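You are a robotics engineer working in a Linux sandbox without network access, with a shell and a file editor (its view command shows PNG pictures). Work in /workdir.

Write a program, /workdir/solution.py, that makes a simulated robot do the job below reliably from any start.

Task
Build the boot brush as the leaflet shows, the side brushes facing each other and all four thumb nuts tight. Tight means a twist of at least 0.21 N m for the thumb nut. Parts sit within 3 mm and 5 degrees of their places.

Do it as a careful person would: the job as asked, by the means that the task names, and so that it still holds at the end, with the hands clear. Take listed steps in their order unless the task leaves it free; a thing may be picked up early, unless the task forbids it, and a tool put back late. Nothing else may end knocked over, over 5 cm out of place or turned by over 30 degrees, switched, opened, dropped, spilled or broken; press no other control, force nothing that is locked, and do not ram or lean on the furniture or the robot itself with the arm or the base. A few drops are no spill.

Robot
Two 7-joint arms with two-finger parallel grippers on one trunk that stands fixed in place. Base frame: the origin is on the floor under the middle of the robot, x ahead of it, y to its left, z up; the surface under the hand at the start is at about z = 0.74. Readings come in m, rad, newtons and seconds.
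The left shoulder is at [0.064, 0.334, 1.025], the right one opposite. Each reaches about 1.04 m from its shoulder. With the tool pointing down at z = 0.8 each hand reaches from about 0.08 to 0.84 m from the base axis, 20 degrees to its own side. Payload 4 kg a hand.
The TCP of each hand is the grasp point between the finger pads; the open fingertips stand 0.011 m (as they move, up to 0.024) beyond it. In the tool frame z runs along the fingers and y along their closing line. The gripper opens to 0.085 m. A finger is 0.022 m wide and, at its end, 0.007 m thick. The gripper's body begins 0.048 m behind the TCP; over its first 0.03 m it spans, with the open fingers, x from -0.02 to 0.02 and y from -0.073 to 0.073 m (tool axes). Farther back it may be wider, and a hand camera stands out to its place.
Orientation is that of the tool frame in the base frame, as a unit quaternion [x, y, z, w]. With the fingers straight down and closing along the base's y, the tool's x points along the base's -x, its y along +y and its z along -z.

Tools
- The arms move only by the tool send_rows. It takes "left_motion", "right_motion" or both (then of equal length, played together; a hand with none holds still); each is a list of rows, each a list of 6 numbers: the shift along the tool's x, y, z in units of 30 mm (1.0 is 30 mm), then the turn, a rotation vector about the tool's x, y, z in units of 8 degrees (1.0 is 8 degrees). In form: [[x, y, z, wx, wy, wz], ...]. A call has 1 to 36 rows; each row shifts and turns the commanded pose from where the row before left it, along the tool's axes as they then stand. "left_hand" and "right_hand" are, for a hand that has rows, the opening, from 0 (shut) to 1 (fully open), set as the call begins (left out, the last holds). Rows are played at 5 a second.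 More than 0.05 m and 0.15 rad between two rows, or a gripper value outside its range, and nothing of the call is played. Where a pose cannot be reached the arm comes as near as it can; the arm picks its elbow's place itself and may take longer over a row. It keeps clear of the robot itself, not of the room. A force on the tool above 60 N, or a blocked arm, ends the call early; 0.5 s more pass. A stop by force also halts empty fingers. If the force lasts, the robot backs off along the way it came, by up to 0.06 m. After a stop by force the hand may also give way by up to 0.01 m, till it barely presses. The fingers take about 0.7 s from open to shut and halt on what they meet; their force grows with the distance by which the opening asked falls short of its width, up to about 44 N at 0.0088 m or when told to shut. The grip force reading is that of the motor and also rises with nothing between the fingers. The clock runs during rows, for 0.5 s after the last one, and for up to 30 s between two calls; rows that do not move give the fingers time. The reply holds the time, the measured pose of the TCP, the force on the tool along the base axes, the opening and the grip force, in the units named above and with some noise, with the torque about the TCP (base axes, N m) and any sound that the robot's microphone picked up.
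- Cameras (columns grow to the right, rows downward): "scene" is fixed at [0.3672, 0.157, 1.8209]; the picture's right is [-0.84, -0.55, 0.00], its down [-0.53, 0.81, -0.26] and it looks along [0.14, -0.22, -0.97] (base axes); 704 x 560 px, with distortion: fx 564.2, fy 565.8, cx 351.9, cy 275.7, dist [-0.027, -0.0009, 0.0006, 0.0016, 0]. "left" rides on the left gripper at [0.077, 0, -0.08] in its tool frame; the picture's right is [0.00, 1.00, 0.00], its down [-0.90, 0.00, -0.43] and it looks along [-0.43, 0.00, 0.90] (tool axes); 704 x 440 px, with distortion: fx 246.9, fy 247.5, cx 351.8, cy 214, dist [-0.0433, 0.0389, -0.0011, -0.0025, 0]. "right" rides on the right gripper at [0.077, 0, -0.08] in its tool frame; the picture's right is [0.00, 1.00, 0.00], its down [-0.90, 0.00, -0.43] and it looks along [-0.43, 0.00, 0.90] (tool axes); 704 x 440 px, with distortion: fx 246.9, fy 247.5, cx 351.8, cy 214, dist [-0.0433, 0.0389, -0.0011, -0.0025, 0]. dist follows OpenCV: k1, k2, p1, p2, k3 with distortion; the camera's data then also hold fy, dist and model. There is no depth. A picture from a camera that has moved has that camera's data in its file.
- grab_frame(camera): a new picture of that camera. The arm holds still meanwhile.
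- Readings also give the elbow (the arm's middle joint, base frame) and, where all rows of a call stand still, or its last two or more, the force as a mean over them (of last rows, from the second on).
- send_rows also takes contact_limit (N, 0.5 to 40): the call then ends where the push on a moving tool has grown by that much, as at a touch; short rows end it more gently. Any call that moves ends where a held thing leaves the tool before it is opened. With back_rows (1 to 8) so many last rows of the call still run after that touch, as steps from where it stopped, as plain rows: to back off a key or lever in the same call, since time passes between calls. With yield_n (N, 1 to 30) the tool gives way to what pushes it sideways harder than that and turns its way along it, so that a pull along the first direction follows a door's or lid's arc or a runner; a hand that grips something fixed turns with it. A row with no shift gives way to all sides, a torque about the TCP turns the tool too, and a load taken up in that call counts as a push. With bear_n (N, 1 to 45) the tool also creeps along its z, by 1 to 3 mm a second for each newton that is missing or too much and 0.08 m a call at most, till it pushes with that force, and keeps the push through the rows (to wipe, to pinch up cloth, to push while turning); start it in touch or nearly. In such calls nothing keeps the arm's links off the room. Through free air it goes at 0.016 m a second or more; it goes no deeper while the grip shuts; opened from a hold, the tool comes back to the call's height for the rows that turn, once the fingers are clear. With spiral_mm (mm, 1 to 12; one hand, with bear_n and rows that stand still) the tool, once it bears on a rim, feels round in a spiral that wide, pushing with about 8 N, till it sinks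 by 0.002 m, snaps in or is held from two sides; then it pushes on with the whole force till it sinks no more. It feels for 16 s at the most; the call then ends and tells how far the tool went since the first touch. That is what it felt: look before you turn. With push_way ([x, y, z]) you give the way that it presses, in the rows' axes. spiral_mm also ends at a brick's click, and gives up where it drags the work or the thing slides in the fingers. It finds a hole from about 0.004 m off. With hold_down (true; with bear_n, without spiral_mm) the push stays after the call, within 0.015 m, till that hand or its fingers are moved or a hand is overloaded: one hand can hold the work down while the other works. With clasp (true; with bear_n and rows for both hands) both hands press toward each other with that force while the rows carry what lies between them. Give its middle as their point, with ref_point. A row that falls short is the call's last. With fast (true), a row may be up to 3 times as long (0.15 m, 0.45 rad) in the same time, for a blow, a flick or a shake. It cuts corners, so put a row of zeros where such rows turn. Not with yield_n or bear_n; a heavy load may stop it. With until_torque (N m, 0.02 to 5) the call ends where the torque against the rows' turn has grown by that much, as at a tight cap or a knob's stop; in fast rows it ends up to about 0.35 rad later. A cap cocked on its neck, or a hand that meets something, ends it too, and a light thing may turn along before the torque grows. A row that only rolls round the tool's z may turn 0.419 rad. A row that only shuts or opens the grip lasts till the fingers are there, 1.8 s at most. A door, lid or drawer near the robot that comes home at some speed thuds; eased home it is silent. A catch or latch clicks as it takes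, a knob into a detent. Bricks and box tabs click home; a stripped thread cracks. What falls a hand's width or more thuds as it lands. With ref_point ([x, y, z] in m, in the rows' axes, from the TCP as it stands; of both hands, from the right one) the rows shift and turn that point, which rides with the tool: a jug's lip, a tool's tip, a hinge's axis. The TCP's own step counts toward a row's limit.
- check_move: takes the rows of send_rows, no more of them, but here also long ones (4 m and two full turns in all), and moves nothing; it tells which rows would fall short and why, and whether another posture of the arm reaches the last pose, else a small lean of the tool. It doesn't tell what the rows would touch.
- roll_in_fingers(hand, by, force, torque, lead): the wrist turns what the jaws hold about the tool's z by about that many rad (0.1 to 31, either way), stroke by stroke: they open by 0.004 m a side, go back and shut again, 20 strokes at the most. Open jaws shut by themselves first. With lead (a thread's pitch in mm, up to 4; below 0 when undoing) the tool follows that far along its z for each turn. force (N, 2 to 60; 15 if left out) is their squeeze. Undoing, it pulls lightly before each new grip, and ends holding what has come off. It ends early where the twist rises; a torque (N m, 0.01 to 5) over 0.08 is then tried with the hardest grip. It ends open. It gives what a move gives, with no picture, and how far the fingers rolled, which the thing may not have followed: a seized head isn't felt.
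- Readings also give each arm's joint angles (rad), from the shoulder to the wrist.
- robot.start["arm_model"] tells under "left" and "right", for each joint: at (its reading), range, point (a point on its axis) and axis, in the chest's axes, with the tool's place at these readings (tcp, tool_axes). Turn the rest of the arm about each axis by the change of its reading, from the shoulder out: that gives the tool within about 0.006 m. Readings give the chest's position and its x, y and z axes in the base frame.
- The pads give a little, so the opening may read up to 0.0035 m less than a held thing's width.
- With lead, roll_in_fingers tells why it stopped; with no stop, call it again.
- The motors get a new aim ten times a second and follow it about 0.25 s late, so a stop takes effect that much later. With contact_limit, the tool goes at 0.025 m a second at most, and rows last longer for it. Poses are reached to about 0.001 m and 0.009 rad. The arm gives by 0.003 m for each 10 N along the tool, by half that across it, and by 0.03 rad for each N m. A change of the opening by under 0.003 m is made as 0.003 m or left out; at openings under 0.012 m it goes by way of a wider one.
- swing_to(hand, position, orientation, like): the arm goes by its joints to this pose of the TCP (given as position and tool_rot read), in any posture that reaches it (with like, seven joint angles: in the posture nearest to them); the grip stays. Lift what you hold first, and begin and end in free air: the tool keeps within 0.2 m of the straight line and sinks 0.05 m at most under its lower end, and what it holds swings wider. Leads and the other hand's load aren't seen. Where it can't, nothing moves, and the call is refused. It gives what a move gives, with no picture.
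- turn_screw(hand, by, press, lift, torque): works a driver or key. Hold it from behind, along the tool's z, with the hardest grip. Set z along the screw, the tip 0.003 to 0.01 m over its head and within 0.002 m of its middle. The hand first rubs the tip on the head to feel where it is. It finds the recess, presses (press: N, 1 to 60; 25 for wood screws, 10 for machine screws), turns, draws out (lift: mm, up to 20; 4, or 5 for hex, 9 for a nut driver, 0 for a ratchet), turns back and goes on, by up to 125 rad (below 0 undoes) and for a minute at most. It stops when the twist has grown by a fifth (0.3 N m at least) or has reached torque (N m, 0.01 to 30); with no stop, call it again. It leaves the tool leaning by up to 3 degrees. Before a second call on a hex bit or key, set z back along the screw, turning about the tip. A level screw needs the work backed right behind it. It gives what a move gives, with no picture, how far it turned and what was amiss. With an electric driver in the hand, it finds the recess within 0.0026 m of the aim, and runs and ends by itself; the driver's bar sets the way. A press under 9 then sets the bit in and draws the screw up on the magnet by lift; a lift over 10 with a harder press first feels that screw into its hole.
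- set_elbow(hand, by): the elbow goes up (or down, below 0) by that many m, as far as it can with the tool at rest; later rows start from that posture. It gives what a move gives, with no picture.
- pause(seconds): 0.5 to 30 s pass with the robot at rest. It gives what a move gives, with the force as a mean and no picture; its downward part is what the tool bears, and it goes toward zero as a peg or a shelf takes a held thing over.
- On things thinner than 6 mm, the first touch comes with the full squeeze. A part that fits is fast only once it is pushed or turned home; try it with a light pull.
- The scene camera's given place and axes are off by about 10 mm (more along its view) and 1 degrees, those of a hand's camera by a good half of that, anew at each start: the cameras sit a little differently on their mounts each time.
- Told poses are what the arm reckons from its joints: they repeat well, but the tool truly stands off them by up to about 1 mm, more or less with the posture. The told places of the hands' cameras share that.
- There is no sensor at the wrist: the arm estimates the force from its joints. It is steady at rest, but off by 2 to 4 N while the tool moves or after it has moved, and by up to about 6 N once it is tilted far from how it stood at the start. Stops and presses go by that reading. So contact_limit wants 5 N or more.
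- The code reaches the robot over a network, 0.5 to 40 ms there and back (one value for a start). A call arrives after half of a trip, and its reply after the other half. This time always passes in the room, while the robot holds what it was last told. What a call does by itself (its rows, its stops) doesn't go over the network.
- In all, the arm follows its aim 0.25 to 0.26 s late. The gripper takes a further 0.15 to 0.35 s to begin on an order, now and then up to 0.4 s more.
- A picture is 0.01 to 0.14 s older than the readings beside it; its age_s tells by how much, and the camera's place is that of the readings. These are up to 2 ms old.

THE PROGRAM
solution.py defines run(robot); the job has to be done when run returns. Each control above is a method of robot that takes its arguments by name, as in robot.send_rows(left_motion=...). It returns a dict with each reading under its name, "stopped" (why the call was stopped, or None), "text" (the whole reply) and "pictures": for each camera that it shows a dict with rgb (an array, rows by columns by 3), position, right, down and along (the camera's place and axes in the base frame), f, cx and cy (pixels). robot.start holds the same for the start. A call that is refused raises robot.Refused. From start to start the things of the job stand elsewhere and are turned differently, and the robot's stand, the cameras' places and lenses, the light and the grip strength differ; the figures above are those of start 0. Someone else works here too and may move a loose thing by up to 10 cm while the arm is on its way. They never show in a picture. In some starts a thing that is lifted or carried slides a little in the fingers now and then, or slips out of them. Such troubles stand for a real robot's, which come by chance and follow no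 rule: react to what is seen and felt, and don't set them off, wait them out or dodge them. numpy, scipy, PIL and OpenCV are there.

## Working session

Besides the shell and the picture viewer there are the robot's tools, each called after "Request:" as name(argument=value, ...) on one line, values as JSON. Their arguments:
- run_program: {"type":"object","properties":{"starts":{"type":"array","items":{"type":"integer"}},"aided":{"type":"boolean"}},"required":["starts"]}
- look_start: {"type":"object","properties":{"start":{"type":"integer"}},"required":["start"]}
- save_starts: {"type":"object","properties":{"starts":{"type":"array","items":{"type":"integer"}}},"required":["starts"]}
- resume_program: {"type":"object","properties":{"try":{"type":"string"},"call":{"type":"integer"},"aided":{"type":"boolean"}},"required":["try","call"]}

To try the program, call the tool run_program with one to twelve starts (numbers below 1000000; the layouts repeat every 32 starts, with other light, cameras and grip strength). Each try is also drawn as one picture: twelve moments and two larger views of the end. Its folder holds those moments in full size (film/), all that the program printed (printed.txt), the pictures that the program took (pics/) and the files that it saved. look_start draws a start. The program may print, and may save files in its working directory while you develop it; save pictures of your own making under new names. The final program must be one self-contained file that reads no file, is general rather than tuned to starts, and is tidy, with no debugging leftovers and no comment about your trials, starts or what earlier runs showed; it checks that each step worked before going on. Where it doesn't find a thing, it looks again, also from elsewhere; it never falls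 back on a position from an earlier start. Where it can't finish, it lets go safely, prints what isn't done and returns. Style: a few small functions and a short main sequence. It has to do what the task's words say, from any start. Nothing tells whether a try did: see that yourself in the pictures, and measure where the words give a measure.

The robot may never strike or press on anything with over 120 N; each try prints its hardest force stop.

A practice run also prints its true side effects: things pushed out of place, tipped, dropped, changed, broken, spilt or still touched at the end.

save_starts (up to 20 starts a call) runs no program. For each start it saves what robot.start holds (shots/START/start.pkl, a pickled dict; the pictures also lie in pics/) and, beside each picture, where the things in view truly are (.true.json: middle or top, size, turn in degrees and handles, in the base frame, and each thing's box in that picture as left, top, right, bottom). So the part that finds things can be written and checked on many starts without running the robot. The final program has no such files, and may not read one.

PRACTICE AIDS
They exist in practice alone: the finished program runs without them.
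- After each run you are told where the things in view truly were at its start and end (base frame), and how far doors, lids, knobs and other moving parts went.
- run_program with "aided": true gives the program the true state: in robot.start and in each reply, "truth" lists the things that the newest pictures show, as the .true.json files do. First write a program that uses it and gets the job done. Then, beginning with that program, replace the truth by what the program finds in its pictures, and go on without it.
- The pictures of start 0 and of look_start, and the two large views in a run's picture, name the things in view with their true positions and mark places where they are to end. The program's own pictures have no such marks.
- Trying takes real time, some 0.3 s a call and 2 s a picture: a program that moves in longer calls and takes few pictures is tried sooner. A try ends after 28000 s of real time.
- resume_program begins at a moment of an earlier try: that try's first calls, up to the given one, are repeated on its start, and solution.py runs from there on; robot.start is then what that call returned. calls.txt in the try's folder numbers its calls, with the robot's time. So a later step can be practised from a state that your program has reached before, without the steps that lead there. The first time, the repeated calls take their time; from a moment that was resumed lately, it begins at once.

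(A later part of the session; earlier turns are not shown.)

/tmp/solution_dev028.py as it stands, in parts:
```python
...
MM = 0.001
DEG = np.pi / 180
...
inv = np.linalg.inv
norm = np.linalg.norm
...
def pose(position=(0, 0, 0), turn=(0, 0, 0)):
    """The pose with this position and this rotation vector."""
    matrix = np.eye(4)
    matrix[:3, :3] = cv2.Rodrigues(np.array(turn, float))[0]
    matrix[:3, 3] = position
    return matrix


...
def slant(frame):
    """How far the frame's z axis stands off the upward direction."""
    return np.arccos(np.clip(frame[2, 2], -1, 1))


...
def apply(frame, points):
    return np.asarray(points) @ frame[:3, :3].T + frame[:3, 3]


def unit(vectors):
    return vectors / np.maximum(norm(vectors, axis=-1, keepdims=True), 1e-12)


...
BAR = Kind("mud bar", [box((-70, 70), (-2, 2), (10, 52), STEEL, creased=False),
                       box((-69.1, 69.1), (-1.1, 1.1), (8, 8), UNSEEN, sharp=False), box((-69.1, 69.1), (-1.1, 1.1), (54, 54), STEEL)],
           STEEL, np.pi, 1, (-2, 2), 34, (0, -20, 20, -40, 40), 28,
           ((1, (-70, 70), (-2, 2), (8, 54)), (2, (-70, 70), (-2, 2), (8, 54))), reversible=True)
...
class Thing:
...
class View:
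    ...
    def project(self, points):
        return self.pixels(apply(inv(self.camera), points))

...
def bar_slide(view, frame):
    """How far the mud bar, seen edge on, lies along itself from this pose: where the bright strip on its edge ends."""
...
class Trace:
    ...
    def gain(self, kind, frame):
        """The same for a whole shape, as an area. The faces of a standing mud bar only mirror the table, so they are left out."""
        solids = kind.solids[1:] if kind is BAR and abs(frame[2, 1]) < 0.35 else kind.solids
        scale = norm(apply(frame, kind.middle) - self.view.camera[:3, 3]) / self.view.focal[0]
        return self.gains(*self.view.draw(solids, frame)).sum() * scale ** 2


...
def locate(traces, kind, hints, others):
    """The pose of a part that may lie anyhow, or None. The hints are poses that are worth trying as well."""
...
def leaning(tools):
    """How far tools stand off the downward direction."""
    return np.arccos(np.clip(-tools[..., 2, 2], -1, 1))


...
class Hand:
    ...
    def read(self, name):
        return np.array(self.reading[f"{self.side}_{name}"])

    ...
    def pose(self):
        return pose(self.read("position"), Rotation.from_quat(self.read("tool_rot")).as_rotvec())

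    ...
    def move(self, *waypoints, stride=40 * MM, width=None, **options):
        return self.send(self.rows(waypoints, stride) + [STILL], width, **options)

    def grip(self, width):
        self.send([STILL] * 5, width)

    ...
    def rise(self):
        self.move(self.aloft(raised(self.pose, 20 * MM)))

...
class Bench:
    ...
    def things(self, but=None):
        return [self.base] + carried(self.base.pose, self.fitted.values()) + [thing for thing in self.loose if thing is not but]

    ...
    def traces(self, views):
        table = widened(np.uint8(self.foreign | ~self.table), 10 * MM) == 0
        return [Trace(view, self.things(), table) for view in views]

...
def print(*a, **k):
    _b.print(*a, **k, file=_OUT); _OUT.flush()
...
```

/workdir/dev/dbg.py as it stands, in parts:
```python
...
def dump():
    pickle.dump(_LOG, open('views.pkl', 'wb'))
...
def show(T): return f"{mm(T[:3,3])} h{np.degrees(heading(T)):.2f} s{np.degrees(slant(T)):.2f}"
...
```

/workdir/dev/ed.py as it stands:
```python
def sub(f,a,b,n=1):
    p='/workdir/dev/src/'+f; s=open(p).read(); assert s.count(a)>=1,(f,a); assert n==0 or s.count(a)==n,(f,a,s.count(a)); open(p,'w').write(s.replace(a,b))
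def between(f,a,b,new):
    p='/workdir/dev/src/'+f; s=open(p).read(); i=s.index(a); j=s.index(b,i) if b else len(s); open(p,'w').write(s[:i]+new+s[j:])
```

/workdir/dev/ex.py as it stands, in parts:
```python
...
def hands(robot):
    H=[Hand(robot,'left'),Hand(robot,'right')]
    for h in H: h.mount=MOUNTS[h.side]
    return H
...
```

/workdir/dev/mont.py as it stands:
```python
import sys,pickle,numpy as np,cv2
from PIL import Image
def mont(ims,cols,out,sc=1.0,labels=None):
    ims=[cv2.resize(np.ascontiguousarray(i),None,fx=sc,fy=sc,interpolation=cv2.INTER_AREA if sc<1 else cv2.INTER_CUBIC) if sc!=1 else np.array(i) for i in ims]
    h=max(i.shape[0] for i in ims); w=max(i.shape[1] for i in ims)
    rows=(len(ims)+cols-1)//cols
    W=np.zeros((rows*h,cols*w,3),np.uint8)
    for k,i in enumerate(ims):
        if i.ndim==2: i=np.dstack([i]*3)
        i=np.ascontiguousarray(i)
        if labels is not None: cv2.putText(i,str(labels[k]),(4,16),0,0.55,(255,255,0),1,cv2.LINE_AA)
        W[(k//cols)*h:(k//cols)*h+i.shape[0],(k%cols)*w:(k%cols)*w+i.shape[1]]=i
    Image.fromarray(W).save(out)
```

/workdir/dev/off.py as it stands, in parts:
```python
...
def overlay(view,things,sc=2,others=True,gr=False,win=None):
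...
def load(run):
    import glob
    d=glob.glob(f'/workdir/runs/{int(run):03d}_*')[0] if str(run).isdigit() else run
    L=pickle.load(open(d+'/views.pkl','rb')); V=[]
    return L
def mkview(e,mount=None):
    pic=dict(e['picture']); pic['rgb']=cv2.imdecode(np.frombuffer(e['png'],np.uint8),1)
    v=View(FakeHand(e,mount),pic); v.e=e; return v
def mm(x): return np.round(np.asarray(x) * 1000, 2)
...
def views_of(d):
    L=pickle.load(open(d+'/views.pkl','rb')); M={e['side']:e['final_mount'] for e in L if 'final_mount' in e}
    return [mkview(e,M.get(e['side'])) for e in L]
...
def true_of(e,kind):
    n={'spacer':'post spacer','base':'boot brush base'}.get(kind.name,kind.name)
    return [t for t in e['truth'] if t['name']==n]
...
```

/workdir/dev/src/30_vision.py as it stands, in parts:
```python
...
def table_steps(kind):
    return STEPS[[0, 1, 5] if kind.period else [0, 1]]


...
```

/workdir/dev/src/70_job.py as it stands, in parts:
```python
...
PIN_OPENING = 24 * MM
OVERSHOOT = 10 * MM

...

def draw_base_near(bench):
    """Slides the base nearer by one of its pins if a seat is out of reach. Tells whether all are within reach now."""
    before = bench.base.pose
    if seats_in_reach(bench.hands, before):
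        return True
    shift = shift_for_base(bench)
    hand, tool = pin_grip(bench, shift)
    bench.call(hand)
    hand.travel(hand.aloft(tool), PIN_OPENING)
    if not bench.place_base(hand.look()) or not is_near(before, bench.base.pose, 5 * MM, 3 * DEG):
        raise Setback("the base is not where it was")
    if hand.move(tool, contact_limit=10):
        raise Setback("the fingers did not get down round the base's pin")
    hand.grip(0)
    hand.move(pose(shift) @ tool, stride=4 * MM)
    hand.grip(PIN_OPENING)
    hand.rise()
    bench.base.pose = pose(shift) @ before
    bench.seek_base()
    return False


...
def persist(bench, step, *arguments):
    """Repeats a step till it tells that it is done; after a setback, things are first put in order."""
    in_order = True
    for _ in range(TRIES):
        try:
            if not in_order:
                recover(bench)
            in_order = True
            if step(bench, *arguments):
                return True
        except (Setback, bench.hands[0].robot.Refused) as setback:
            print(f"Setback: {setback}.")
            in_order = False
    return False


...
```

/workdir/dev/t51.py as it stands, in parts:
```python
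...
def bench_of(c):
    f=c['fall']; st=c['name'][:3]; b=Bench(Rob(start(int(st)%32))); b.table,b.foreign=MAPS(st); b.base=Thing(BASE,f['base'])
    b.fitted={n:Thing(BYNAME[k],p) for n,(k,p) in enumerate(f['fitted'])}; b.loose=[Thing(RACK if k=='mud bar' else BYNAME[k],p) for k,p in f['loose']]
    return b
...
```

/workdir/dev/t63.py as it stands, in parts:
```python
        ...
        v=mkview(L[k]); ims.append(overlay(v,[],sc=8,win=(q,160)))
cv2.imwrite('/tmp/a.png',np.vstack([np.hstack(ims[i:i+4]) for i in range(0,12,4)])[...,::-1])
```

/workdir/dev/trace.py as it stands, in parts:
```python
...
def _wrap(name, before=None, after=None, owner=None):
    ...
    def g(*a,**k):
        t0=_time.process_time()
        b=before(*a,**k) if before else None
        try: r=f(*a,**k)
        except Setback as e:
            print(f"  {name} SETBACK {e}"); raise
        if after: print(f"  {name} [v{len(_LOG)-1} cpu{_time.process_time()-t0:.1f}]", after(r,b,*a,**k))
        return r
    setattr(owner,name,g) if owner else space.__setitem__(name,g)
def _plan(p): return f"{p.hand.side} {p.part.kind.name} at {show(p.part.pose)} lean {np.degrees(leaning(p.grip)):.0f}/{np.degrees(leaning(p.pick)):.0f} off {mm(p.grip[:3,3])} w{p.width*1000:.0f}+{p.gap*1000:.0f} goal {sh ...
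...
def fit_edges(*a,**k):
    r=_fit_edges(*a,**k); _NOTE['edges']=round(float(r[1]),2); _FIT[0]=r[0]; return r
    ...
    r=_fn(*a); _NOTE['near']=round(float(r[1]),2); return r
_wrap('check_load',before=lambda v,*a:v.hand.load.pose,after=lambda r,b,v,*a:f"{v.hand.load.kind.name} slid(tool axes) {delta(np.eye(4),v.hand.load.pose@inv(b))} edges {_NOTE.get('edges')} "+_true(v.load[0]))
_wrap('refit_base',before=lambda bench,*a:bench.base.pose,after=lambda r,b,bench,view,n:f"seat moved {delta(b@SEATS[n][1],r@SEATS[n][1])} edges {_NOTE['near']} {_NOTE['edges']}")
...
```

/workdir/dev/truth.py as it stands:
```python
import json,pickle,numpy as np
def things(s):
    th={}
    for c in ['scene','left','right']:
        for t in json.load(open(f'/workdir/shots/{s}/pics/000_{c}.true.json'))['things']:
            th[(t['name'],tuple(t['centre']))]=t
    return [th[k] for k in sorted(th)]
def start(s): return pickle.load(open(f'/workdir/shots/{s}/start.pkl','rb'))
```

```bash
cd /workdir; grep -h -E "check_load.*mud bar" runs/02[348]_*/log.txt | cut -c1-170 | awk '{print}' | sed 's/slid(tool axes)//' | cut -c1-150 | sort -t'[' -k3 | head -0; cat > dev/t60.py <<'EOF'
from off import *
import re
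ims=[]
for d in sorted(glob.glob('/workdir/runs/028*')):
    L=pickle.load(open(d+'/views.pkl','rb')); M={e['side']:e['final_mount'] for e in L if 'final_mount' in e}
    for k,e in enumerate(L):
        if e.get('load') and e['load'][0]=='mud bar':
            v=mkview(e,M.get(e['side'])); f=v.tool@e['load'][1]
            s=bar_slide(v,f)
            t=true_of(e,BAR)[0]; te=apply(inv(f),np.array(t['centre']))-BAR.middle
            print(d[-3:],k,'slide %.1f'%(s*1000),'true',mm(te),'lean %.0f'%np.degrees(leaning(v.tool)))
            end=np.sign(v.tool[:3,0]@f[:3,0])*68*MM
            c=v.project(apply(f,[(end,0,54*MM)]))[0]
            im=overlay(v,[],sc=4,win=(c,(80,140)))
            for sh,col in ((0,(255,0,0)),(s,(0,255,0))):
                p=(v.project(apply(f,[(end+sh,0,54*MM)]))[0]-c)*4+(80,140)
                cv2.line(im,(0,int(p[1])),(30,int(p[1])),col,1)
            cv2.putText(im,f"{d[-3:]} {k} {s*1000:.1f}",(2,12),0,0.45,(255,255,0),1)
            ims.append(im)
while len(ims)%8: ims.append(ims[0]*0)
cv2.imwrite('/tmp/a.png',np.vstack([np.hstack(ims[i:i+8]) for i in range(0,len(ims),8)])[...,::-1])
EOF
cd dev; python3 t60.py
```

```text
289 35 slide 0.4 true [-1.26 -1.32 -0.64] lean 35
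289 36 slide -0.0 true [-1.5  -1.55 -0.49] lean 35
296 40 slide -0.2 true [ 0.04  0.53 -0.09] lean 45
296 41 slide 0.2 true [ 0.03  0.18 -0.07] lean 45
297 33 slide -0.0 true [ 0.99 -0.22 -2.41] lean 15
297 34 slide -0.0 true [ 0.86 -0.03 -2.55] lean 15
299 43 slide -0.4 true [-0.69 -0.19 -0.5 ] lean 0
299 44 slide 0.0 true [-0.19 -0.88 -0.4 ] lean 0
300 36 slide 0.0 true [-0.78 -0.07  0.49] lean 15
300 37 slide -1.0 true [0.37 0.49 0.23] lean 15
302 33 slide 0.0 true [ 0.46  0.76 -0.31] lean 0
302 34 slide 0.0 true [ 0.5  0.3 -0.4] lean 0
303 34 slide -0.0 true [ 0.17  0.31 -0.03] lean 15
303 35 slide -0.0 true [-0.27  0.83  0.41] lean 15
304 37 slide 0.2 true [-0.15  0.32 -0.1 ] lean 0
304 38 slide 0.2 true [-0.37 -0.17  0.3 ] lean 0
305 40 slide -0.4 true [ 0.51  0.25 -0.43] lean 15
305 41 slide -2.6 true [ 0.66 -0.41  0.13] lean 15
305 46 slide -0.6 true [-0.09  0.05 -0.6 ] lean 0
305 47 slide 0.0 true [ 0.65 -0.16 -0.  ] lean 0
310 33 slide -0.6 true [ 0.68 -0.61  0.37] lean 25
310 34 slide 0.0 true [0.77 0.2  0.63] lean 25
312 43 slide -1.8 true [ 0.34  0.31 -4.25] lean 35
312 44 slide 0.4 true [ 2.55  0.22 -4.45] lean 35
```

View /tmp/a.png

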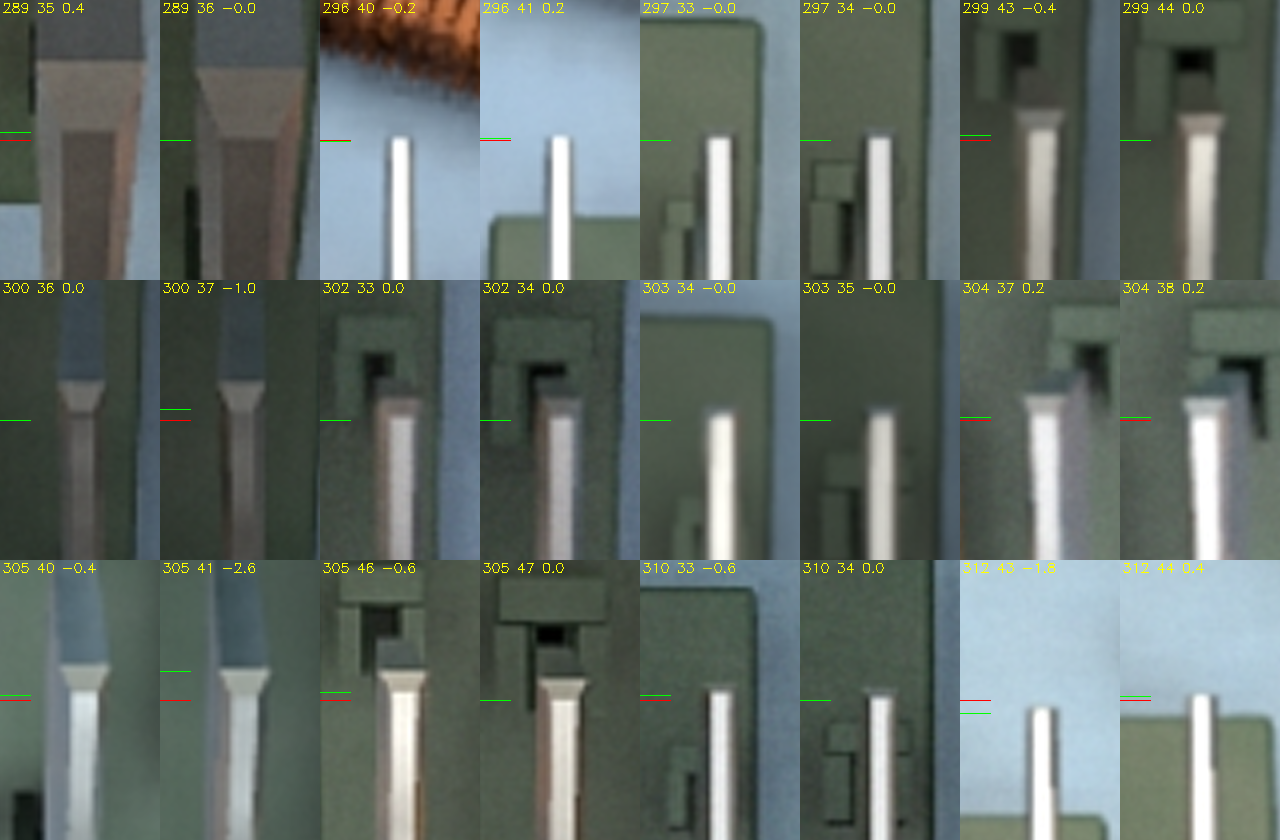

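```bash
cd /workdir; cat > dev/t61.py <<'EOF'
from off import *
P=[]
for d in sorted(glob.glob('/workdir/runs/02[45678]*')):
    try: L=pickle.load(open(d+'/views.pkl','rb'))
    except Exception: continue
    M={e['side']:e['final_mount'] for e in L if 'final_mount' in e}
    for k,e in enumerate(L):
        if e.get('load') and e['load'][0]=='mud bar':
            view=mkview(e,M.get(e['side'])); frame=view.tool@e['load'][1]
            end = np.sign(view.tool[:3, 0] @ frame[:3, 0]) * 68 * MM
            shifts = np.sign(end) * np.arange(-13, 12, 0.2) * MM
            spots = [view.project(apply(frame, [(end + shift, y * MM, 54 * MM) for shift in shifts])) for y in (-0.6, -0.3, 0, 0.3, 0.6)]
            strip = np.median(cv2.remap(view.rgb, np.float32(spots), None, cv2.INTER_LINEAR), axis=0)
            change = norm(strip[4:] - strip[:-4], axis=1)
            print(d[-3:],k,'noise %4.1f med %4.1f'%(change[:45].max(),np.median(change[:45])),'max %3.0f'%change.max(),' '.join('%3.0f'%c for c in change[52:86:1]))
EOF
cd dev; python3 t61.py
```

```text
289 35 noise  8.1 med  2.1 max  56   1   3   5   4   2   1   1   1   1   3   2   9  34  50  48  39  15   2   2   1   2   3   4   5   4   5   7   7  20  56  55  56  27  10
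289 36 noise  5.5 med  1.6 max  44   2   2   2   2   2   2   1   1   3   7  27  44  43  34  13   3   3   3   2   0   4   5   3   1   1   3  11  27  27  29  14   6   3   5
296 40 noise  1.7 med  0.6 max 100   1   0   0   0   1   1   3   6  26  46  65  86  92  98 100  79  56  31  12   9   6   4   2   2   1   0   0   0   1   3   5   7   8   8
296 41 noise  0.8 med  0.0 max  74   0   0   0   0   0   0   0   0   1  12  23  34  49  58  68  74  60  43  25  10   7   4   4   4   3   3   2   2   1   1   1   1   1   1
297 33 noise  3.6 med  1.4 max 185   2   3   3   2   1   1   1   7  20  43 105 162 179 185 125  65  38  13  11  10   7   4   2   1   0   0   1   2   2   2   2   3   3   4
297 34 noise  3.3 med  1.5 max 166   1   1   0   2   3   2   2   7  17  36  90 142 159 166 114  63  42  23  20  16  10   4   2   1   1   1   1   1   1   1   0   1   1   1
299 43 noise  9.2 med  4.1 max 109   1   1   1   2   2   2   3   4   4   3   2  20  44  78 103 109  92  57  28  11  15  36  58  71  73  56  34  14   2   3   3   3   1   2
299 44 noise 11.6 med  6.5 max 114   5   4   3   3   4   6   5   1   8  28  49  84 108 112  96  59  27  11  16  46  79 106 114  90  57  24   5   3   3   2   2   1   1   1
300 36 noise  8.0 med  2.4 max  55   8   7   6   5   3   3   4   6   9  17  24  21  16  11  38  47  51  34  17   8   2   1   1   2   7  16  28  44  55  52  38  21   4   7
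300 37 noise  7.8 med  3.6 max  65   5   7   8   7   5   4   4   4   4   3   2   2   6  16  26  27  27  18  10   5   0   3   2   2   9  17  33  52  65  60  42  21   3   6
302 33 noise 10.5 med  3.0 max 109   3   4   3   3   3   2   1   2   3  21  48  79 109 104  83  52  23  11  15  33  51  63  52  35  15   2   4  10  12  14  14   9   5   2
302 34 noise  7.2 med  2.9 max 117   3   6   6   5   4   4   6   7   5  19  57  90 117 110  85  54  26  15  19  36  50  60  48  31  14   4   6  17  31  51  62  60  38   3
303 34 noise  4.3 med  1.4 max 142   2   2   1   1   2   2   2   6  19  38  70 100 124 142 135 125 102  78  57  37  24  13   7   3   2   3   2   1   0   1   1   1   2   2
303 35 noise  4.5 med  1.0 max 111   1   1   1   2   4   4   5   8  16  28  53  76  96 111 107 102  89  73  58  42  28  17  10   5   3   1   1   3   3   3   2   1   1   0
304 37 noise 10.4 med  3.9 max 118   2   4   4   4   2   2   2   2   7  17  41  67  88  97  84  60  34  22  29  58  92 118 111  85  49  16   4   6   5   7   8   6   2   6
304 38 noise  3.8 med  1.4 max 142   2   1   1   2   1   1   2   1   1  28  56  86 108  95  66  40  28  33  63 108 142 139 113  62  14  12  22  24  23  16  13   8   2   1
305 40 noise  9.8 med  4.1 max 100  11  13  11  10   9   7   6   6   9   8   2  16  44  74 100  96  72  42   8   3   3   3   4   6  14  42  70  96  78  50  23   6   5   3
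305 41 noise 11.4 med  2.5 max 145   5   6   4   1   1   3   3   5   8  13  21  29  34  31  23  13   4   2   2   3   6   8  18  60 103 145 122  81  37   6   8   7   3   1
305 46 noise 17.1 med  7.3 max 180   1   2   3   1   3   5   5   3   5   4   2   1  56 104 127 126  65  13  16  11  56 122 180 166  99  35  19   8   2   2   2   4  11  23
305 47 noise 12.3 med  4.1 max 170   4   1   3   4   2   3   3   5   9  54 105 132 139  76  22   9   9  50 113 170 157  98  38  15   7   6   9   9   8  25  56  89 105  81
310 33 noise  6.1 med  3.1 max 163   2   3   2   2   2   2   3   4   4   2   2   5  36  76 115 155 163 135 103  71  43  41  35  28  18   6   1   3   5   5   2   1   1   2
310 34 noise  7.5 med  2.9 max 164   3   1   3   4   4   3   2   4   7  38  79 117 155 164 134  98  66  37  38  37  33  23  11   7   2   1   1   2   1   2   3   2   2   2
312 43 noise  5.0 med  1.7 max  59  16  28  37  45  55  59  49  36  22  10  12  11   9   5   2   3   3   3   2   2   1   2   2   3   4   3   1   2   4   5   4   3   1   1
312 44 noise  5.3 med  0.9 max  79   3   2   1   0   1   2   2   3   3   5  16  27  43  66  79  76  62  42  16   7   6   8   5   2   1   0   1   2   3   2   2   1   1   2
```

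```bash
cd /workdir/dev; cat ed.py; python3 - <<'EOF'
from ed import *
between('src/30_vision.py','def bar_slide(view, frame):','def table_steps(kind):','''def bar_slide(view, frame):
    """How far the mud bar, seen edge on, lies along itself from this pose: where the strip on its edge ends, and its chamfer."""
    way = np.sign(view.tool[:3, 0] @ frame[:3, 0])
    shifts = np.arange(-13, 12, 0.2)

    def steps(x, z):
        spots = [view.project(apply(frame, [np.multiply((way * (x + shift), y, z), MM) for shift in shifts]))
                 for y in (-0.6, -0.3, 0, 0.3, 0.6)]
        strip = np.median(cv2.remap(view.rgb, np.float32(spots), None, cv2.INTER_LINEAR), axis=0)
        return np.sqrt(norm(strip[4:] - strip[:-4], axis=1))

    end, chamfer = steps(68.3, 54), steps(70, 52)
    return way * shifts[10 + np.argmax((end + 0.7 * chamfer)[8:] - np.maximum.accumulate(end)[:-8])] * MM


''')
EOF
cd ..; cat dev/build.sh; bash dev/build.sh dev/dbg.py dev/trace.py; cd dev; python3 t60.py
```

```text
def sub(f,a,b,n=1):
    p='/workdir/dev/src/'+f; s=open(p).read(); assert s.count(a)>=1,(f,a); assert n==0 or s.count(a)==n,(f,a,s.count(a)); open(p,'w').write(s.replace(a,b))
def between(f,a,b,new):
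    p='/workdir/dev/src/'+f; s=open(p).read(); i=s.index(a); j=s.index(b,i) if b else len(s); open(p,'w').write(s[:i]+new+s[j:])
#!/bin/bash
# usage: build.sh [extra files appended]
cd /workdir; cat dev/src/[0-9]*.py > dev/sol.py; cat dev/sol.py "$@" > solution.py; python3 -c "import ast;ast.parse(open('solution.py').read())"
289 35 slide 0.4 true [-1.26 -1.32 -0.64] lean 35
289 36 slide -0.0 true [-1.5  -1.55 -0.49] lean 35
296 40 slide -0.2 true [ 0.04  0.53 -0.09] lean 45
296 41 slide 0.2 true [ 0.03  0.18 -0.07] lean 45
297 33 slide -0.0 true [ 0.99 -0.22 -2.41] lean 15
297 34 slide -0.0 true [ 0.86 -0.03 -2.55] lean 15
299 43 slide -0.4 true [-0.69 -0.19 -0.5 ] lean 0
299 44 slide 0.0 true [-0.19 -0.88 -0.4 ] lean 0
300 36 slide 0.0 true [-0.78 -0.07  0.49] lean 15
300 37 slide -1.0 true [0.37 0.49 0.23] lean 15
302 33 slide 0.0 true [ 0.46  0.76 -0.31] lean 0
302 34 slide 0.0 true [ 0.5  0.3 -0.4] lean 0
303 34 slide -0.0 true [ 0.17  0.31 -0.03] lean 15
303 35 slide -0.0 true [-0.27  0.83  0.41] lean 15
304 37 slide 0.2 true [-0.15  0.32 -0.1 ] lean 0
304 38 slide 0.2 true [-0.37 -0.17  0.3 ] lean 0
305 40 slide -0.4 true [ 0.51  0.25 -0.43] lean 15
305 41 slide -2.6 true [ 0.66 -0.41  0.13] lean 15
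305 46 slide -0.6 true [-0.09  0.05 -0.6 ] lean 0
305 47 slide 0.0 true [ 0.65 -0.16 -0.  ] lean 0
310 33 slide -0.6 true [ 0.68 -0.61  0.37] lean 25
310 34 slide 0.0 true [0.77 0.2  0.63] lean 25
312 43 slide -1.8 true [ 0.34  0.31 -4.25] lean 35
312 44 slide 0.4 true [ 2.55  0.22 -4.45] lean 35Traceback (most recent call last):
  File "<stdin>", line 2, in <module>
  File "/workdir/dev/ed.py", line 4, in between
    p='/workdir/dev/src/'+f; s=open(p).read(); i=s.index(a); j=s.index(b,i) if b else len(s); open(p,'w').write(s[:i]+new+s[j:])
                               ~~~~^^^
FileNotFoundError: [Errno 2] No such file or directory: '/workdir/dev/src/src/30_vision.py'
```

```bash
cd /workdir/dev; python3 - <<'EOF'
from ed import *
between('30_vision.py','def bar_slide(view, frame):','def table_steps(kind):','''def bar_slide(view, frame):
    """How far the mud bar, seen edge on, lies along itself from this pose: where the strip on its edge ends, and its chamfer."""
    way = np.sign(view.tool[:3, 0] @ frame[:3, 0])
    shifts = np.arange(-13, 12, 0.2)

    def steps(x, z):
        spots = [view.project(apply(frame, [np.multiply((way * (x + shift), y, z), MM) for shift in shifts]))
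                 for y in (-0.6, -0.3, 0, 0.3, 0.6)]
        strip = np.median(cv2.remap(view.rgb, np.float32(spots), None, cv2.INTER_LINEAR), axis=0)
        return np.sqrt(norm(strip[4:] - strip[:-4], axis=1))

    end, chamfer = steps(68.3, 54), steps(70, 52)
    return way * shifts[10 + np.argmax((end + 0.7 * chamfer)[8:] - np.maximum.accumulate(end)[:-8])] * MM


''')
EOF
cd ..; bash dev/build.sh dev/dbg.py dev/trace.py; cd dev; python3 t60.py
```

```text
289 35 slide -0.0 true [-1.26 -1.32 -0.64] lean 35
289 36 slide -0.4 true [-1.5  -1.55 -0.49] lean 35
296 40 slide 0.2 true [ 0.04  0.53 -0.09] lean 45
296 41 slide 0.4 true [ 0.03  0.18 -0.07] lean 45
297 33 slide -0.0 true [ 0.99 -0.22 -2.41] lean 15
297 34 slide -0.0 true [ 0.86 -0.03 -2.55] lean 15
299 43 slide -0.4 true [-0.69 -0.19 -0.5 ] lean 0
299 44 slide 0.0 true [-0.19 -0.88 -0.4 ] lean 0
300 36 slide -0.6 true [-0.78 -0.07  0.49] lean 15
300 37 slide -0.6 true [0.37 0.49 0.23] lean 15
302 33 slide 0.0 true [ 0.46  0.76 -0.31] lean 0
302 34 slide 0.0 true [ 0.5  0.3 -0.4] lean 0
303 34 slide -0.0 true [ 0.17  0.31 -0.03] lean 15
303 35 slide -0.0 true [-0.27  0.83  0.41] lean 15
304 37 slide -0.0 true [-0.15  0.32 -0.1 ] lean 0
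304 38 slide -0.2 true [-0.37 -0.17  0.3 ] lean 0
305 40 slide -0.2 true [ 0.51  0.25 -0.43] lean 15
305 41 slide 0.4 true [ 0.66 -0.41  0.13] lean 15
305 46 slide -0.2 true [-0.09  0.05 -0.6 ] lean 0
305 47 slide 0.4 true [ 0.65 -0.16 -0.  ] lean 0
310 33 slide -0.6 true [ 0.68 -0.61  0.37] lean 25
310 34 slide 0.0 true [0.77 0.2  0.63] lean 25
312 43 slide -1.8 true [ 0.34  0.31 -4.25] lean 35
312 44 slide 0.2 true [ 2.55  0.22 -4.45] lean 35
```

```bash
cd /workdir/dev; python3 - <<'EOF'
from ed import *
sub('70_job.py','OVERSHOOT = 10 * MM','OVERSHOOT = 4 * MM')
sub('70_job.py','''def draw_base_near(bench):''','''def pull(hand, shift):
    """Slides what the hand grips along the table. The arm gives under the load, so it is led on till it is there, then eased."""
    goal, led, step = hand.pose[:3, 3] + shift, hand.pose[:3, 3], 5 * MM * unit(shift)
    while (goal - hand.pose[:3, 3]) @ step > 0 and norm(led - hand.pose[:3, 3]) < 40 * MM:
        hand.move(pose(step) @ hand.pose, stride=3 * MM)
        led = led + step
    hand.move(pose(hand.pose[:3, 3] - led) @ hand.pose, stride=6 * MM)


def draw_base_near(bench):''')
sub('70_job.py','''    hand.move(pose(shift) @ tool, stride=4 * MM)
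    hand.grip(PIN_OPENING)
    hand.rise()
    bench.base.pose = pose(shift) @ before
''','''    pull(hand, shift)
    bench.base.pose = pose((*(hand.pose - tool)[:2, 3], 0)) @ bench.base.pose
    hand.grip(PIN_OPENING)
    hand.rise()
''')
sub('70_job.py','''        except (Setback, bench.hands[0].robot.Refused) as setback:''','''        except Exception as setback:    # a refused call or a fit that breaks down is a setback, too''')
EOF
python3 - <<'EOF'
p='/workdir/dev/trace.py'; s=open(p).read()
s=s.replace('''            print(f"  {name} SETBACK {e}"); raise
''','''            print(f"  {name} SETBACK {e}"); raise
        except Exception:
            print("Error", _tb.format_exc()); raise
''')
open(p,'w').write(s)
EOF
cat src/35_strays.py; cat t51.py; cat drop.py | head -60
```

```text
# ---------------------------------------------------------------- parts that have fallen

TUMBLE = np.diag([6 * MM] * 3 + [12 * DEG] * 3)
ASKEW = np.array([2 * MM] * 3 + [4 * DEG] * 3)


class Trace:
    """What a picture shows on the table beyond the things that are known."""

    def __init__(self, view, things, table):
        pixels = np.stack(np.meshgrid(*(np.arange(1.5, size, 4) for size in view.colours.shape[::-1])), -1)
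        on_table = table[cells(view.on_level(pixels.reshape(-1, 2), TABLE))].reshape(pixels.shape[:2])
        self.view, self.colours = view, cv2.medianBlur(view.without(), 3) * on_table.repeat(4, 0).repeat(4, 1)
        expected = np.full_like(self.colours, BLUE)
        for thing in sorted(things, key=lambda thing: (thing.kind is not BASE, thing.middle[2])):
            drawing, window = view.draw(thing.kind.solids, thing.pose)
            expected[window] = np.where(drawing > 0, drawing, expected[window])
        self.rival = np.max([np.where(cv2.dilate(np.uint8(expected == colour), np.ones((5, 5))), AGREEMENT[colour, self.colours], -1)
                             for colour in np.unique(expected)], axis=0).astype(np.float32)
        self.least = np.where(np.isin(expected, (BLUE, GREEN)), -2, -0.3).astype(np.float32)

    def gains(self, drawing, window=...):
        """By how much the drawn colours explain each pixel better than the known things do."""
        return np.maximum(AGREEMENT[drawing, self.colours[window]] - self.rival[window], self.least[window]) * (drawing > 0)

    def gain(self, kind, frame):
        """The same for a whole shape, as an area. The faces of a standing mud bar only mirror the table, so they are left out."""
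        solids = kind.solids[1:] if kind is BAR and abs(frame[2, 1]) < 0.35 else kind.solids
        scale = norm(apply(frame, kind.middle) - self.view.camera[:3, 3]) / self.view.focal[0]
        return self.gains(*self.view.draw(solids, frame)).sum() * scale ** 2


def likely_places(traces, kind):
    """Points over the table where the pictures agree on something unknown with this kind's colours, the likeliest first."""
    axes = np.arange(0.3, 1.05, 6 * MM), np.arange(-0.8, 0.8, 6 * MM), TABLE + np.arange(6, 112, 8) * MM
    points = np.stack(np.meshgrid(*axes, indexing="ij"), -1)
    votes = np.zeros(points.shape[:3])
    for trace in traces:
        signs = np.max([trace.gains(colour) for colour in {solid.colour for solid in kind.solids} - {HOLE, UNSEEN}], axis=0)
        pixels = trace.view.project(points.reshape(-1, 3)).astype(np.float32).reshape(len(points), -1, 2)
        votes += cv2.remap(cv2.morphologyEx(signs, cv2.MORPH_OPEN, np.ones((3, 3))), pixels, None, cv2.INTER_LINEAR).reshape(votes.shape)
    votes = np.maximum(votes - 2.5, 0) ** 2
    while votes.any():
        peak = points[np.unravel_index(gaussian_filter(votes, 1.5).argmax(), votes.shape)]
        weights = votes * (norm(points - peak, axis=-1) < 0.8 * norm(kind.size))
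        yield (weights[..., None] * points).sum((0, 1, 2)) / weights.sum()
        votes -= weights


def attitudes(kind):
    """The shape, with what shows of it at the origin, turned all the ways in which it may have come to lie."""
    def turned(middle, *angles):
        return [pose(turn=turn) @ pose(-middle) for turn in Rotation.from_euler("ZYX", list(product(*angles)), degrees=True).as_rotvec()]

    if not kind.period:
        return turned(kind.middle, range(0, 360, 30), [0], range(0, 181, 30))
    standing = turned(kind.corners[-4:].mean(0), range(0, 180, 3), range(-24, 25, 8), [0]) if kind is BAR else []
    return standing + turned(kind.middle, range(0, 180, 20), (-35, 0, 35, 90), range(0, 360, 30))


def distinct(kind, frames, count):
    """The first so many of the poses that are turned unlike each other."""
    picked = []
    for frame in frames:
        if len(picked) < count and not any(kind.coincides(frame, other, 1, 28 * DEG) for other in picked):
            picked.append(frame)
    return picked


def right_side_up(kind, frame):
    return kind.turned_over(frame) if kind.reversible and frame[2, 2] < 0 else frame


def level_y(kind, frame):
    """The pose, turned to have its y level if the shape is round."""
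    return frame if kind.period else frame @ spin(np.arctan2(frame[2, 1], frame[2, 0]))


def laid_flat(kind, frame):
    """The nearest pose in which the shape lies flat on the table."""
    axis = max(level_y(kind, frame)[:3, :3].T, key=lambda axis: abs(axis[2]))
    tilt = Rotation.align_vectors([(0, 0, np.sign(axis[2]))], [axis])[0].as_rotvec()
    frame = nudged(frame, np.r_[0, 0, 0, tilt], pose(apply(frame, kind.middle)))
    return raised(frame, -Thing(kind, frame).foot)


def tidied(kind, frame):
    """The pose with the right side up, and laid flat if it all but lies so."""
    frame = level_y(kind, right_side_up(kind, frame))
    flat = laid_flat(kind, frame)
    return flat if kind.coincides(frame, flat, 3.5 * MM, 8 * DEG) else frame


def rough_fits(traces, kind, place, others):
    """A few unlike poses near this place in which the shape explains the pictures, borne by the table or by the other things."""
    ceiling = widened(heights_of(others), 4 * MM)
    floor = -widened(-ceiling, 18 * MM)
    steps = TUMBLE[:6 if kind.period else 5]

    def settled(frame):
        points = apply(frame, kind.skin)
        lift = np.clip(0, *((heights[cells(points)] - points[:, 2]).max() for heights in (floor, ceiling)))
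        return right_side_up(kind, raised(frame, lift))

    def score(frame):
        frame = settled(frame)
        return sum(trace.gain(kind, frame) for trace in traces)

    frames = [settled(pose(place) @ frame) for frame in attitudes(kind)]
    for count, scale, rounds in ((10, 1, 2), (4, 0.5, 3)):
        frames = [settled(climb(score, frame, scale * steps, frame @ pose(kind.middle), rounds)[0])
                  for frame in distinct(kind, sorted(frames, key=score, reverse=True), count)]
    return frames


def fine_fits(traces, kind, frames, others):
    """The poses after edge fits, each with the share of its edges that are found, their number less half the rest, and its gain."""
    def fitted(start, spread, pivot, reach):
        frame, edges = fit_edges(views, kind, start, spread, pivot, others, (reach, reach, 3, 2, 1.5))
        count = sum(len(edges_in_sight(view, kind, frame, others)[0]) for view in views)
        return frame, edges, count * (1.5 * edges - 0.5), sum(trace.gain(kind, frame) for trace in traces)

    views = [trace.view for trace in traces]
    for start, reach in product(frames, (3, 7)):
        yield (fit := fitted(start, ASKEW * (1, 1, 1, 1, 1, kind.period > 0), start @ pose(kind.middle), reach))
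        flat = laid_flat(kind, fit[0])
        if kind.coincides(fit[0], flat, 6 * MM, 15 * DEG):
            yield fitted(flat, ON_TABLE, pose(apply(flat, kind.middle)), 3)


def locate(traces, kind, hints, others):
    """The pose of a part that may lie anyhow, or None. The hints are poses that are worth trying as well."""
    fits, places = list(fine_fits(traces, kind, hints, others)), likely_places(traces, kind)
    for _ in range(3):
        for place in islice(places, 1):
            fits += fine_fits(traces, kind, rough_fits(traces, kind, place, others), others)
        if kind is NUT:
            fits += fine_fits(traces, kind, [kind.turned_over(max(fits, key=lambda fit: fit[2])[0])], others)
        frames, edges, support, gains = map(np.array, zip(*fits))
        fair = (edges > 0.5) & (gains > max(0.5 * gains.max(), 0)) & [Thing(kind, frame).foot > -2.5 * MM for frame in frames]
        if fair.any():
            return tidied(kind, frames[np.where(fair, 0.5 * support / support[fair].max() + edges + gains / gains.max(), 0).argmax()])
    return None
from t28 import *
C=pickle.load(open('/tmp/falls.pkl','rb'))
@lru_cache
def MAPS(st):
    import os
    fn=f'/tmp/maps{st}.npz'
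    if not os.path.exists(fn):
        d=glob.glob(f'/workdir/runs/02[23]_start{st}')[0]; L=pickle.load(open(d+'/views.pkl','rb'))
        M={e['side']:e['mount'] for e in L}
        vs=[mkview(e,M[e['side']]) for e in L if 'survey' in e['where'] or 'calibrate' in e['where'] or 'views_from' in e['where']][:16]
        b=Bench(Rob(start(int(st)%32))); th=racked(int(st)); b.base=[t for t in th if t.kind is BASE][0]; b.loose=[t for t in th if t.kind is not BASE]
        b.map_table(vs); np.savez(fn,table=b.table,foreign=b.foreign)
    z=np.load(fn); return z['table'],z['foreign']
def bench_of(c):
    f=c['fall']; st=c['name'][:3]; b=Bench(Rob(start(int(st)%32))); b.table,b.foreign=MAPS(st); b.base=Thing(BASE,f['base'])
    b.fitted={n:Thing(BYNAME[k],p) for n,(k,p) in enumerate(f['fitted'])}; b.loose=[Thing(RACK if k=='mud bar' else BYNAME[k],p) for k,p in f['loose']]
    return b
def job(cs):
    res=[]; strays=[]
    for c in cs:
        t0=time.time(); b=bench_of(c); b.loose+=strays; kind=BYNAME[c['fall']['kind']]; views=[mkview(e) for e in c['es']]
        fr=locate(b.traces(views),kind,[c['fall']['pose']],b.things())
        name={'spacer':'post spacer'}.get(kind.name,kind.name); ts=[t for t in c['strays'] if t['name']==name]
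        if fr is None: print(c['name'],kind.name,'NONE',[(t['centre'],t['tilt']) for t in ts],flush=True); continue
        th=Thing(kind,fr); m=th.middle; t=min(ts,key=lambda t:norm(np.array(t['centre'])-m),default=None)
        print(c['name'],kind.name[:6],len(views),f"foot{th.foot*1000:.0f}",'err',mm(np.array(t['centre'])-m).round(1) if t else None,'tilt',t and t['tilt'],f"s{slant(fr)/DEG:.0f} t{time.time()-t0:.0f}",flush=True)
        strays.append(th); res.append((c['name'],fr))
    return res
if __name__=='__main__':
    G={}
    for c in C:
        if len(sys.argv)<2 or c['name'][:3] in sys.argv[1:]: G.setdefault(c['name'][:3],[]).append(c)
    R=sum(Pool(2).map(job,list(G.values()),1),[])
    if len(sys.argv)<2: pickle.dump(dict(R),open('/tmp/fallres.pkl','wb'))
def tighten(hand, grip): pass
def find_fallen(bench, hand, lost):
    print("FALLEN", lost.kind.name, show(lost.pose), "base", show(bench.base.pose))
    hand.rise()
    views = ring(bench, hand, lost.middle)
    note_state(bench, views, lost)
    name={'spacer':'post spacer'}.get(lost.kind.name,lost.kind.name)
    known=[t.middle for t in bench.things() if t.kind.name==lost.kind.name]+_DROPPED
    c=[t for v in views for t in _LOG[v.index]['truth'] if t['name']==name and all(norm(np.array(t['centre'])-k)>.008 for k in known)]
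    print("   now", c[:1], mm(np.array(c[0]['centre'])-lost.middle) if c else '')
    for v in views: _LOG[v.index]['fall']['truth']=c[0] if c else None
    if c: _DROPPED.append(np.array(c[0]['centre']))
    raise Dropped()
class Dropped(Exception): pass
_DROPPED=[]
def run(robot):
    rng=np.random.default_rng(int(abs(robot.start['left_joint angles'][0])*1e3+robot.start['pictures']['left']['f']*100))
    n=[0,1,2,3,3,4,6,8,9,10,10,11][rng.integers(12)]; print("N",n)
    bench=Bench(robot); bench.survey(); bench.search()
    while not seats_in_reach(bench.hands,bench.base.pose): draw_base_near(bench)
    try:
        for kind,seat in SEATS[:n]: fit_part(bench,kind,seat)
    except Dropped: n+=1
    rest=SEATS[n:]; order=sorted(range(len(rest)),key=lambda k:([x[0] for x in rest[:k]].count(rest[k][0]),k))[:7]
    for k in order:
        kind,seat=rest[k]
        try:
            plan=approach(bench,choose_plan(bench,kind,seat)); take(bench,plan); hand=plan.hand
            goal=raised(plan.goal@plan.grip,(kind.entry+11)*MM if plan.seating else 25*MM)
            rows=hand.rows(hand.route(goal),25*MM); cut=int(rng.uniform(.25,1.1)*len(rows))
            hand.send(rows[:cut])
            lost=carried(hand.pose,[hand.load])[0]; hand.load=None
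            ahead=[[*r[:2],0,*r[3:]] for r in rows[cut:cut+3]]
            hand.send(ahead+[STILL]*8,hand.width+8*MM)
            find_fallen(bench,hand,lost)
        except Dropped: pass
        except Setback as e:
            print("Setback:",e)
            try: recover(bench)
            except Dropped: pass
```

```bash
cd /workdir; bash dev/build.sh dev/dbg.py dev/trace.py; cd dev; cat > t62.py <<'EOF'
from t51 import *
def job(cs):
    res=[]; strays=[]
    for c in cs:
        t0=time.time(); b=bench_of(c); b.loose+=strays; kind=BYNAME[c['fall']['kind']]; views=[mkview(e) for e in c['es']]
        tr=b.traces(views); fr=locate(tr,kind,[c['fall']['pose']],b.things())
        name={'spacer':'post spacer'}.get(kind.name,kind.name); ts=[t for t in c['strays'] if t['name']==name]
        if fr is None: print(c['name'],kind.name,'NONE',[(t['centre'],t['tilt']) for t in ts],flush=True); continue
        th=Thing(kind,fr); m=th.middle; t=min(ts,key=lambda t:norm(np.array(t['centre'])-m),default=None)
        def stats(tr,fr):
            g=[x.gain(kind,fr)*1e6 for x in tr]; e=fit_edges(views,kind,fr,np.full(6,1e-5),None,b.things(),(1.5,))[1]
            return f"gain {np.round(g)} edges {e:.2f}"
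        out=f"{c['name']} {kind.name[:6]} foot{th.foot*1000:.0f} err {mm(np.array(t['centre'])-m).round(1) if t else None} tilt {t and t['tilt']} s{slant(fr)/DEG:.0f} {stats(tr,fr)} t{time.time()-t0:.0f}"
        strays.append(th); res.append((c['name'],fr)); b.loose.append(th)
        tr=b.traces(views); f2=locate(tr,kind,[c['fall']['pose']],b.things())
        print(out,'' if f2 is None else f"\n      FALSE {show(f2)} {stats(tr,f2)}",flush=True)
    return res
if __name__=='__main__':
    G={}
    for c in C:
        if len(sys.argv)<2 or c['name'][:3] in sys.argv[1:]: G.setdefault(c['name'][:3],[]).append(c)
    R=sum(Pool(2).map(job,list(G.values()),1),[])
    if len(sys.argv)<2: pickle.dump(dict(R),open('/tmp/fallres.pkl','wb'))
EOF
(OMP_NUM_THREADS=1 OPENBLAS_NUM_THREADS=1 timeout 2400 python3 t62.py > /tmp/t62.txt 2>&1 &); sleep 240; cat /tmp/t62.txt | cut -c1-200
```

```text
212_37 mud ba foot14 err [-0.5 -0.4 -0.3] tilt 0 s0 gain [438. 449. 761. 452. 565. 518. 403.] edges 0.84 t8 
221_26 sole b foot0 err [-0.2 -0.1 -0.5] tilt 0 s0 gain [8753. 7885. 7587. 8783. 7290. 7385. 8469.] edges 0.91 t8 
225_41 mud ba foot14 err [-0.4  0.6  0.3] tilt 12 s12 gain [496. 825. 378. 370. 745. 399.] edges 0.82 t6 
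225_49 spacer foot0 err [-0.1 -0.3 -0. ] tilt 90 s90 gain [2056. 2493.] edges 0.63 t1 
222_80 thumb  foot0 err [ 0.3 -0.7 -0.2] tilt 0 s0 gain [1607. 1472. 1542. 1482. 1617. 1479. 1502.] edges 0.89 t5 
227_33 mud ba foot40 err [-0.4 -0.2 -0.2] tilt 23 s24 gain [5304. 2694.   25. 1134.  603.] edges 0.80 t6 
227_40 spacer foot14 err [0.6 0.4 0.1] tilt 0 s0 gain [796. 714. 745. 711.] edges 0.96 t2 
227_46 side b foot13 err [-0.2  0.2 -0.1] tilt 90 s90 gain [13690. 11040. 13760. 19755. 10700.] edges 0.88 t7 
227_53 thumb  foot0 err None tilt None s180 gain [1457. 1427. 1467. 2582.    0. 2314.] edges 0.73 t4 
225_53 side b foot39 err [ 0.2  0.  -0.1] tilt 15 s15 gain [19525. 23281. 10556. 19101. 18642. 15300. 17581.] edges 0.83 t10 
227_61 spacer foot0 err None tilt None s90 gain [1786. 1837. 1966.] edges 0.83 t2 
227_81 thumb nut NONE []
230_61 side b foot32 err [-1.3 -0.4 -0.1] tilt 129 s51 gain [10493. 12568. 20589.] edges 0.89 t5 
225_62 thumb  foot27 err None tilt None s89 gain [   0. 1268.  961. -718.  329. 1792. -433.] edges 0.58 t7 
      FALSE [574.7  154.65 783.01] h-78.91 s94.97 gain [   0. 1017. 1053. -167.  437. 1702.  132.] edges 0.46
230_66 thumb  foot0 err [-1.   0.1 -0.2] tilt 0 s0 gain [1504. 1595. 1571. 1635.] edges 0.89 t3 
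      FALSE [ 466.26 -186.04  766.54] h176.86 s89.85 gain [134.  80. -34.  20.] edges 0.57
225_71 spacer foot0 err None tilt None s90 gain [1754. 1782. 1880.] edges 0.65 t1 
225_76 side b foot-0 err None tilt None s88 gain [12159. 12751. 12157. 17286.] edges 0.74 t6 
      FALSE [ 878.09 -233.16  824.4 ] h-162.56 s78.44 gain [   0.    0. 2076. 2180.] edges 0.54
225_82 thumb  foot0 err None tilt None s180 gain [1417. 1652. 1588. 1889.] edges 0.82 t3 
225_88 spacer NONE []
230_72 side b foot0 err [-0.4 -0.4 -0.5] tilt 90 s90 gain [15777. 15116. 12206. 12213. 13171. 13461. 12187.] edges 0.74 t11 
231_35 mud ba foot14 err [-0.  -0.1 -0. ] tilt 36 s37 gain [5062. 3705. 1563. 3289. 2399. 2252. 4389.] edges 0.69 t7 
230_81 thumb  foot41 err [-0.7  0.2 -0.8] tilt 122 s121 gain [1187. 1149. 1018.  967.] edges 0.66 t3 
      FALSE [ 483.   -120.    764.85] h125.48 s141.73 gain [ 188. 1420. 2583.  797.] edges 0.70
231_44 spacer foot14 err [-0.   0.2 -0.3] tilt 0 s0 gain [636. 654. 602. 608. 654. 617. 594.] edges 0.89 t3 
230_87 thumb  foot8 err None tilt None s129 gain [ 53. 857.   0. 704. 669.] edges 0.61 t3 
230_94 thumb  foot97 err None tilt None s1 gain [1067. 1143. 1552. 1280.] edges 0.84 t3 
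      FALSE [ 474.33 -127.83  760.95] h-144.79 s124.69 gain [   0. 3677. 1420. 1689.] edges 0.80
232_73 side b foot44 err [ 0.7 -0.2  0.8] tilt 69 s70 gain [14667.  6312.  7595. 16499.  8711.  5566. 13339.] edges 0.88 t10 
231_53 side b foot53 err [ 0.2 -0.4  0.6] tilt 90 s90 gain [11961. 10018.  9592.  8982. 10378.  9076.  9285.] edges 0.83 t11 
232_82 thumb  foot0 err [ 0.2  0.3 -0.2] tilt 0 s0 gain [1462. 1585. 1619. 1552.] edges 0.89 t3 
231_62 thumb  foot97 err [-0.4 -0.1  0.2] tilt 0 s0 gain [1539. 1231. 1514. 1466. 1324. 1522. 1490.] edges 0.79 t4 
232_88 thumb  foot0 err [ 1.   0.1 -0.2] tilt 0 s0 gain [1499. 1517. 1548. 3084.] edges 0.77 t3 
231_71 spacer foot14 err [ 0.   0.1 -0.7] tilt 0 s0 gain [ 536.  686. -210.  609.  703.  667.  410.] edges 0.91 t3 
232_94 thumb  foot53 err [-0.3 -0.3 -0.2] tilt 0 s1 gain [1250. 1226.  822. 1358. 1313. 1093. 1265.] edges 0.86 t4 
232_103 thumb  foot39 err [-110.1   56.9  -44.7] tilt 0 s52 gain [ 140.   -5.    0.    0. 1032.    0.] edges 0.58 t4 
239_69 thumb  foot21 err [ 2.7 -2.  -0.5] tilt 91 s102 gain [ 477.  125. 1000.  598.] edges 0.70 t2 
239_75 thumb  foot0 err [-0.1 -0.4 -0.2] tilt 0 s0 gain [1489. 1513. 1524. 1631.] edges 0.80 t4 
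      FALSE [ 469.37 -172.45  764.37] h-139.16 s71.66 gain [66. 33.  0. -7.] edges 0.36
239_81 thumb  foot96 err [-0.2 -0.3  0.6] tilt 0 s2 gain [991. 873. 956. 837. 842.] edges 0.75 t3 
239_88 thumb  foot0 err [ 0.2  0.  -0.2] tilt 0 s0 gain [1461. 1456. 1529. 1531. 1501. 1472. 1454.] edges 0.67 t6 
245_51 spacer foot0 err [ 0.3 -0.  -0. ] tilt 90 s90 gain [1736. 1797. 1793.] edges 0.77 t2 
231_80 side b foot53 err [0.3 0.3 0.3] tilt 6 s6 gain [ 9252.  8601.  8785. 11196. 10048.  9141.  8349.] edges 0.89 t13 
231_89 thumb  foot53 err [-0.5 -0.2  0.6] tilt 0 s2 gain [1383.  896. 1466. 1337. 1526. 1490. 1467.] edges 0.81 t5 
      FALSE [505.89 -20.54 833.81] h-99.81 s38.35 gain [714.   5. 407.   0.   0.   0. 373.] edges 0.56
```

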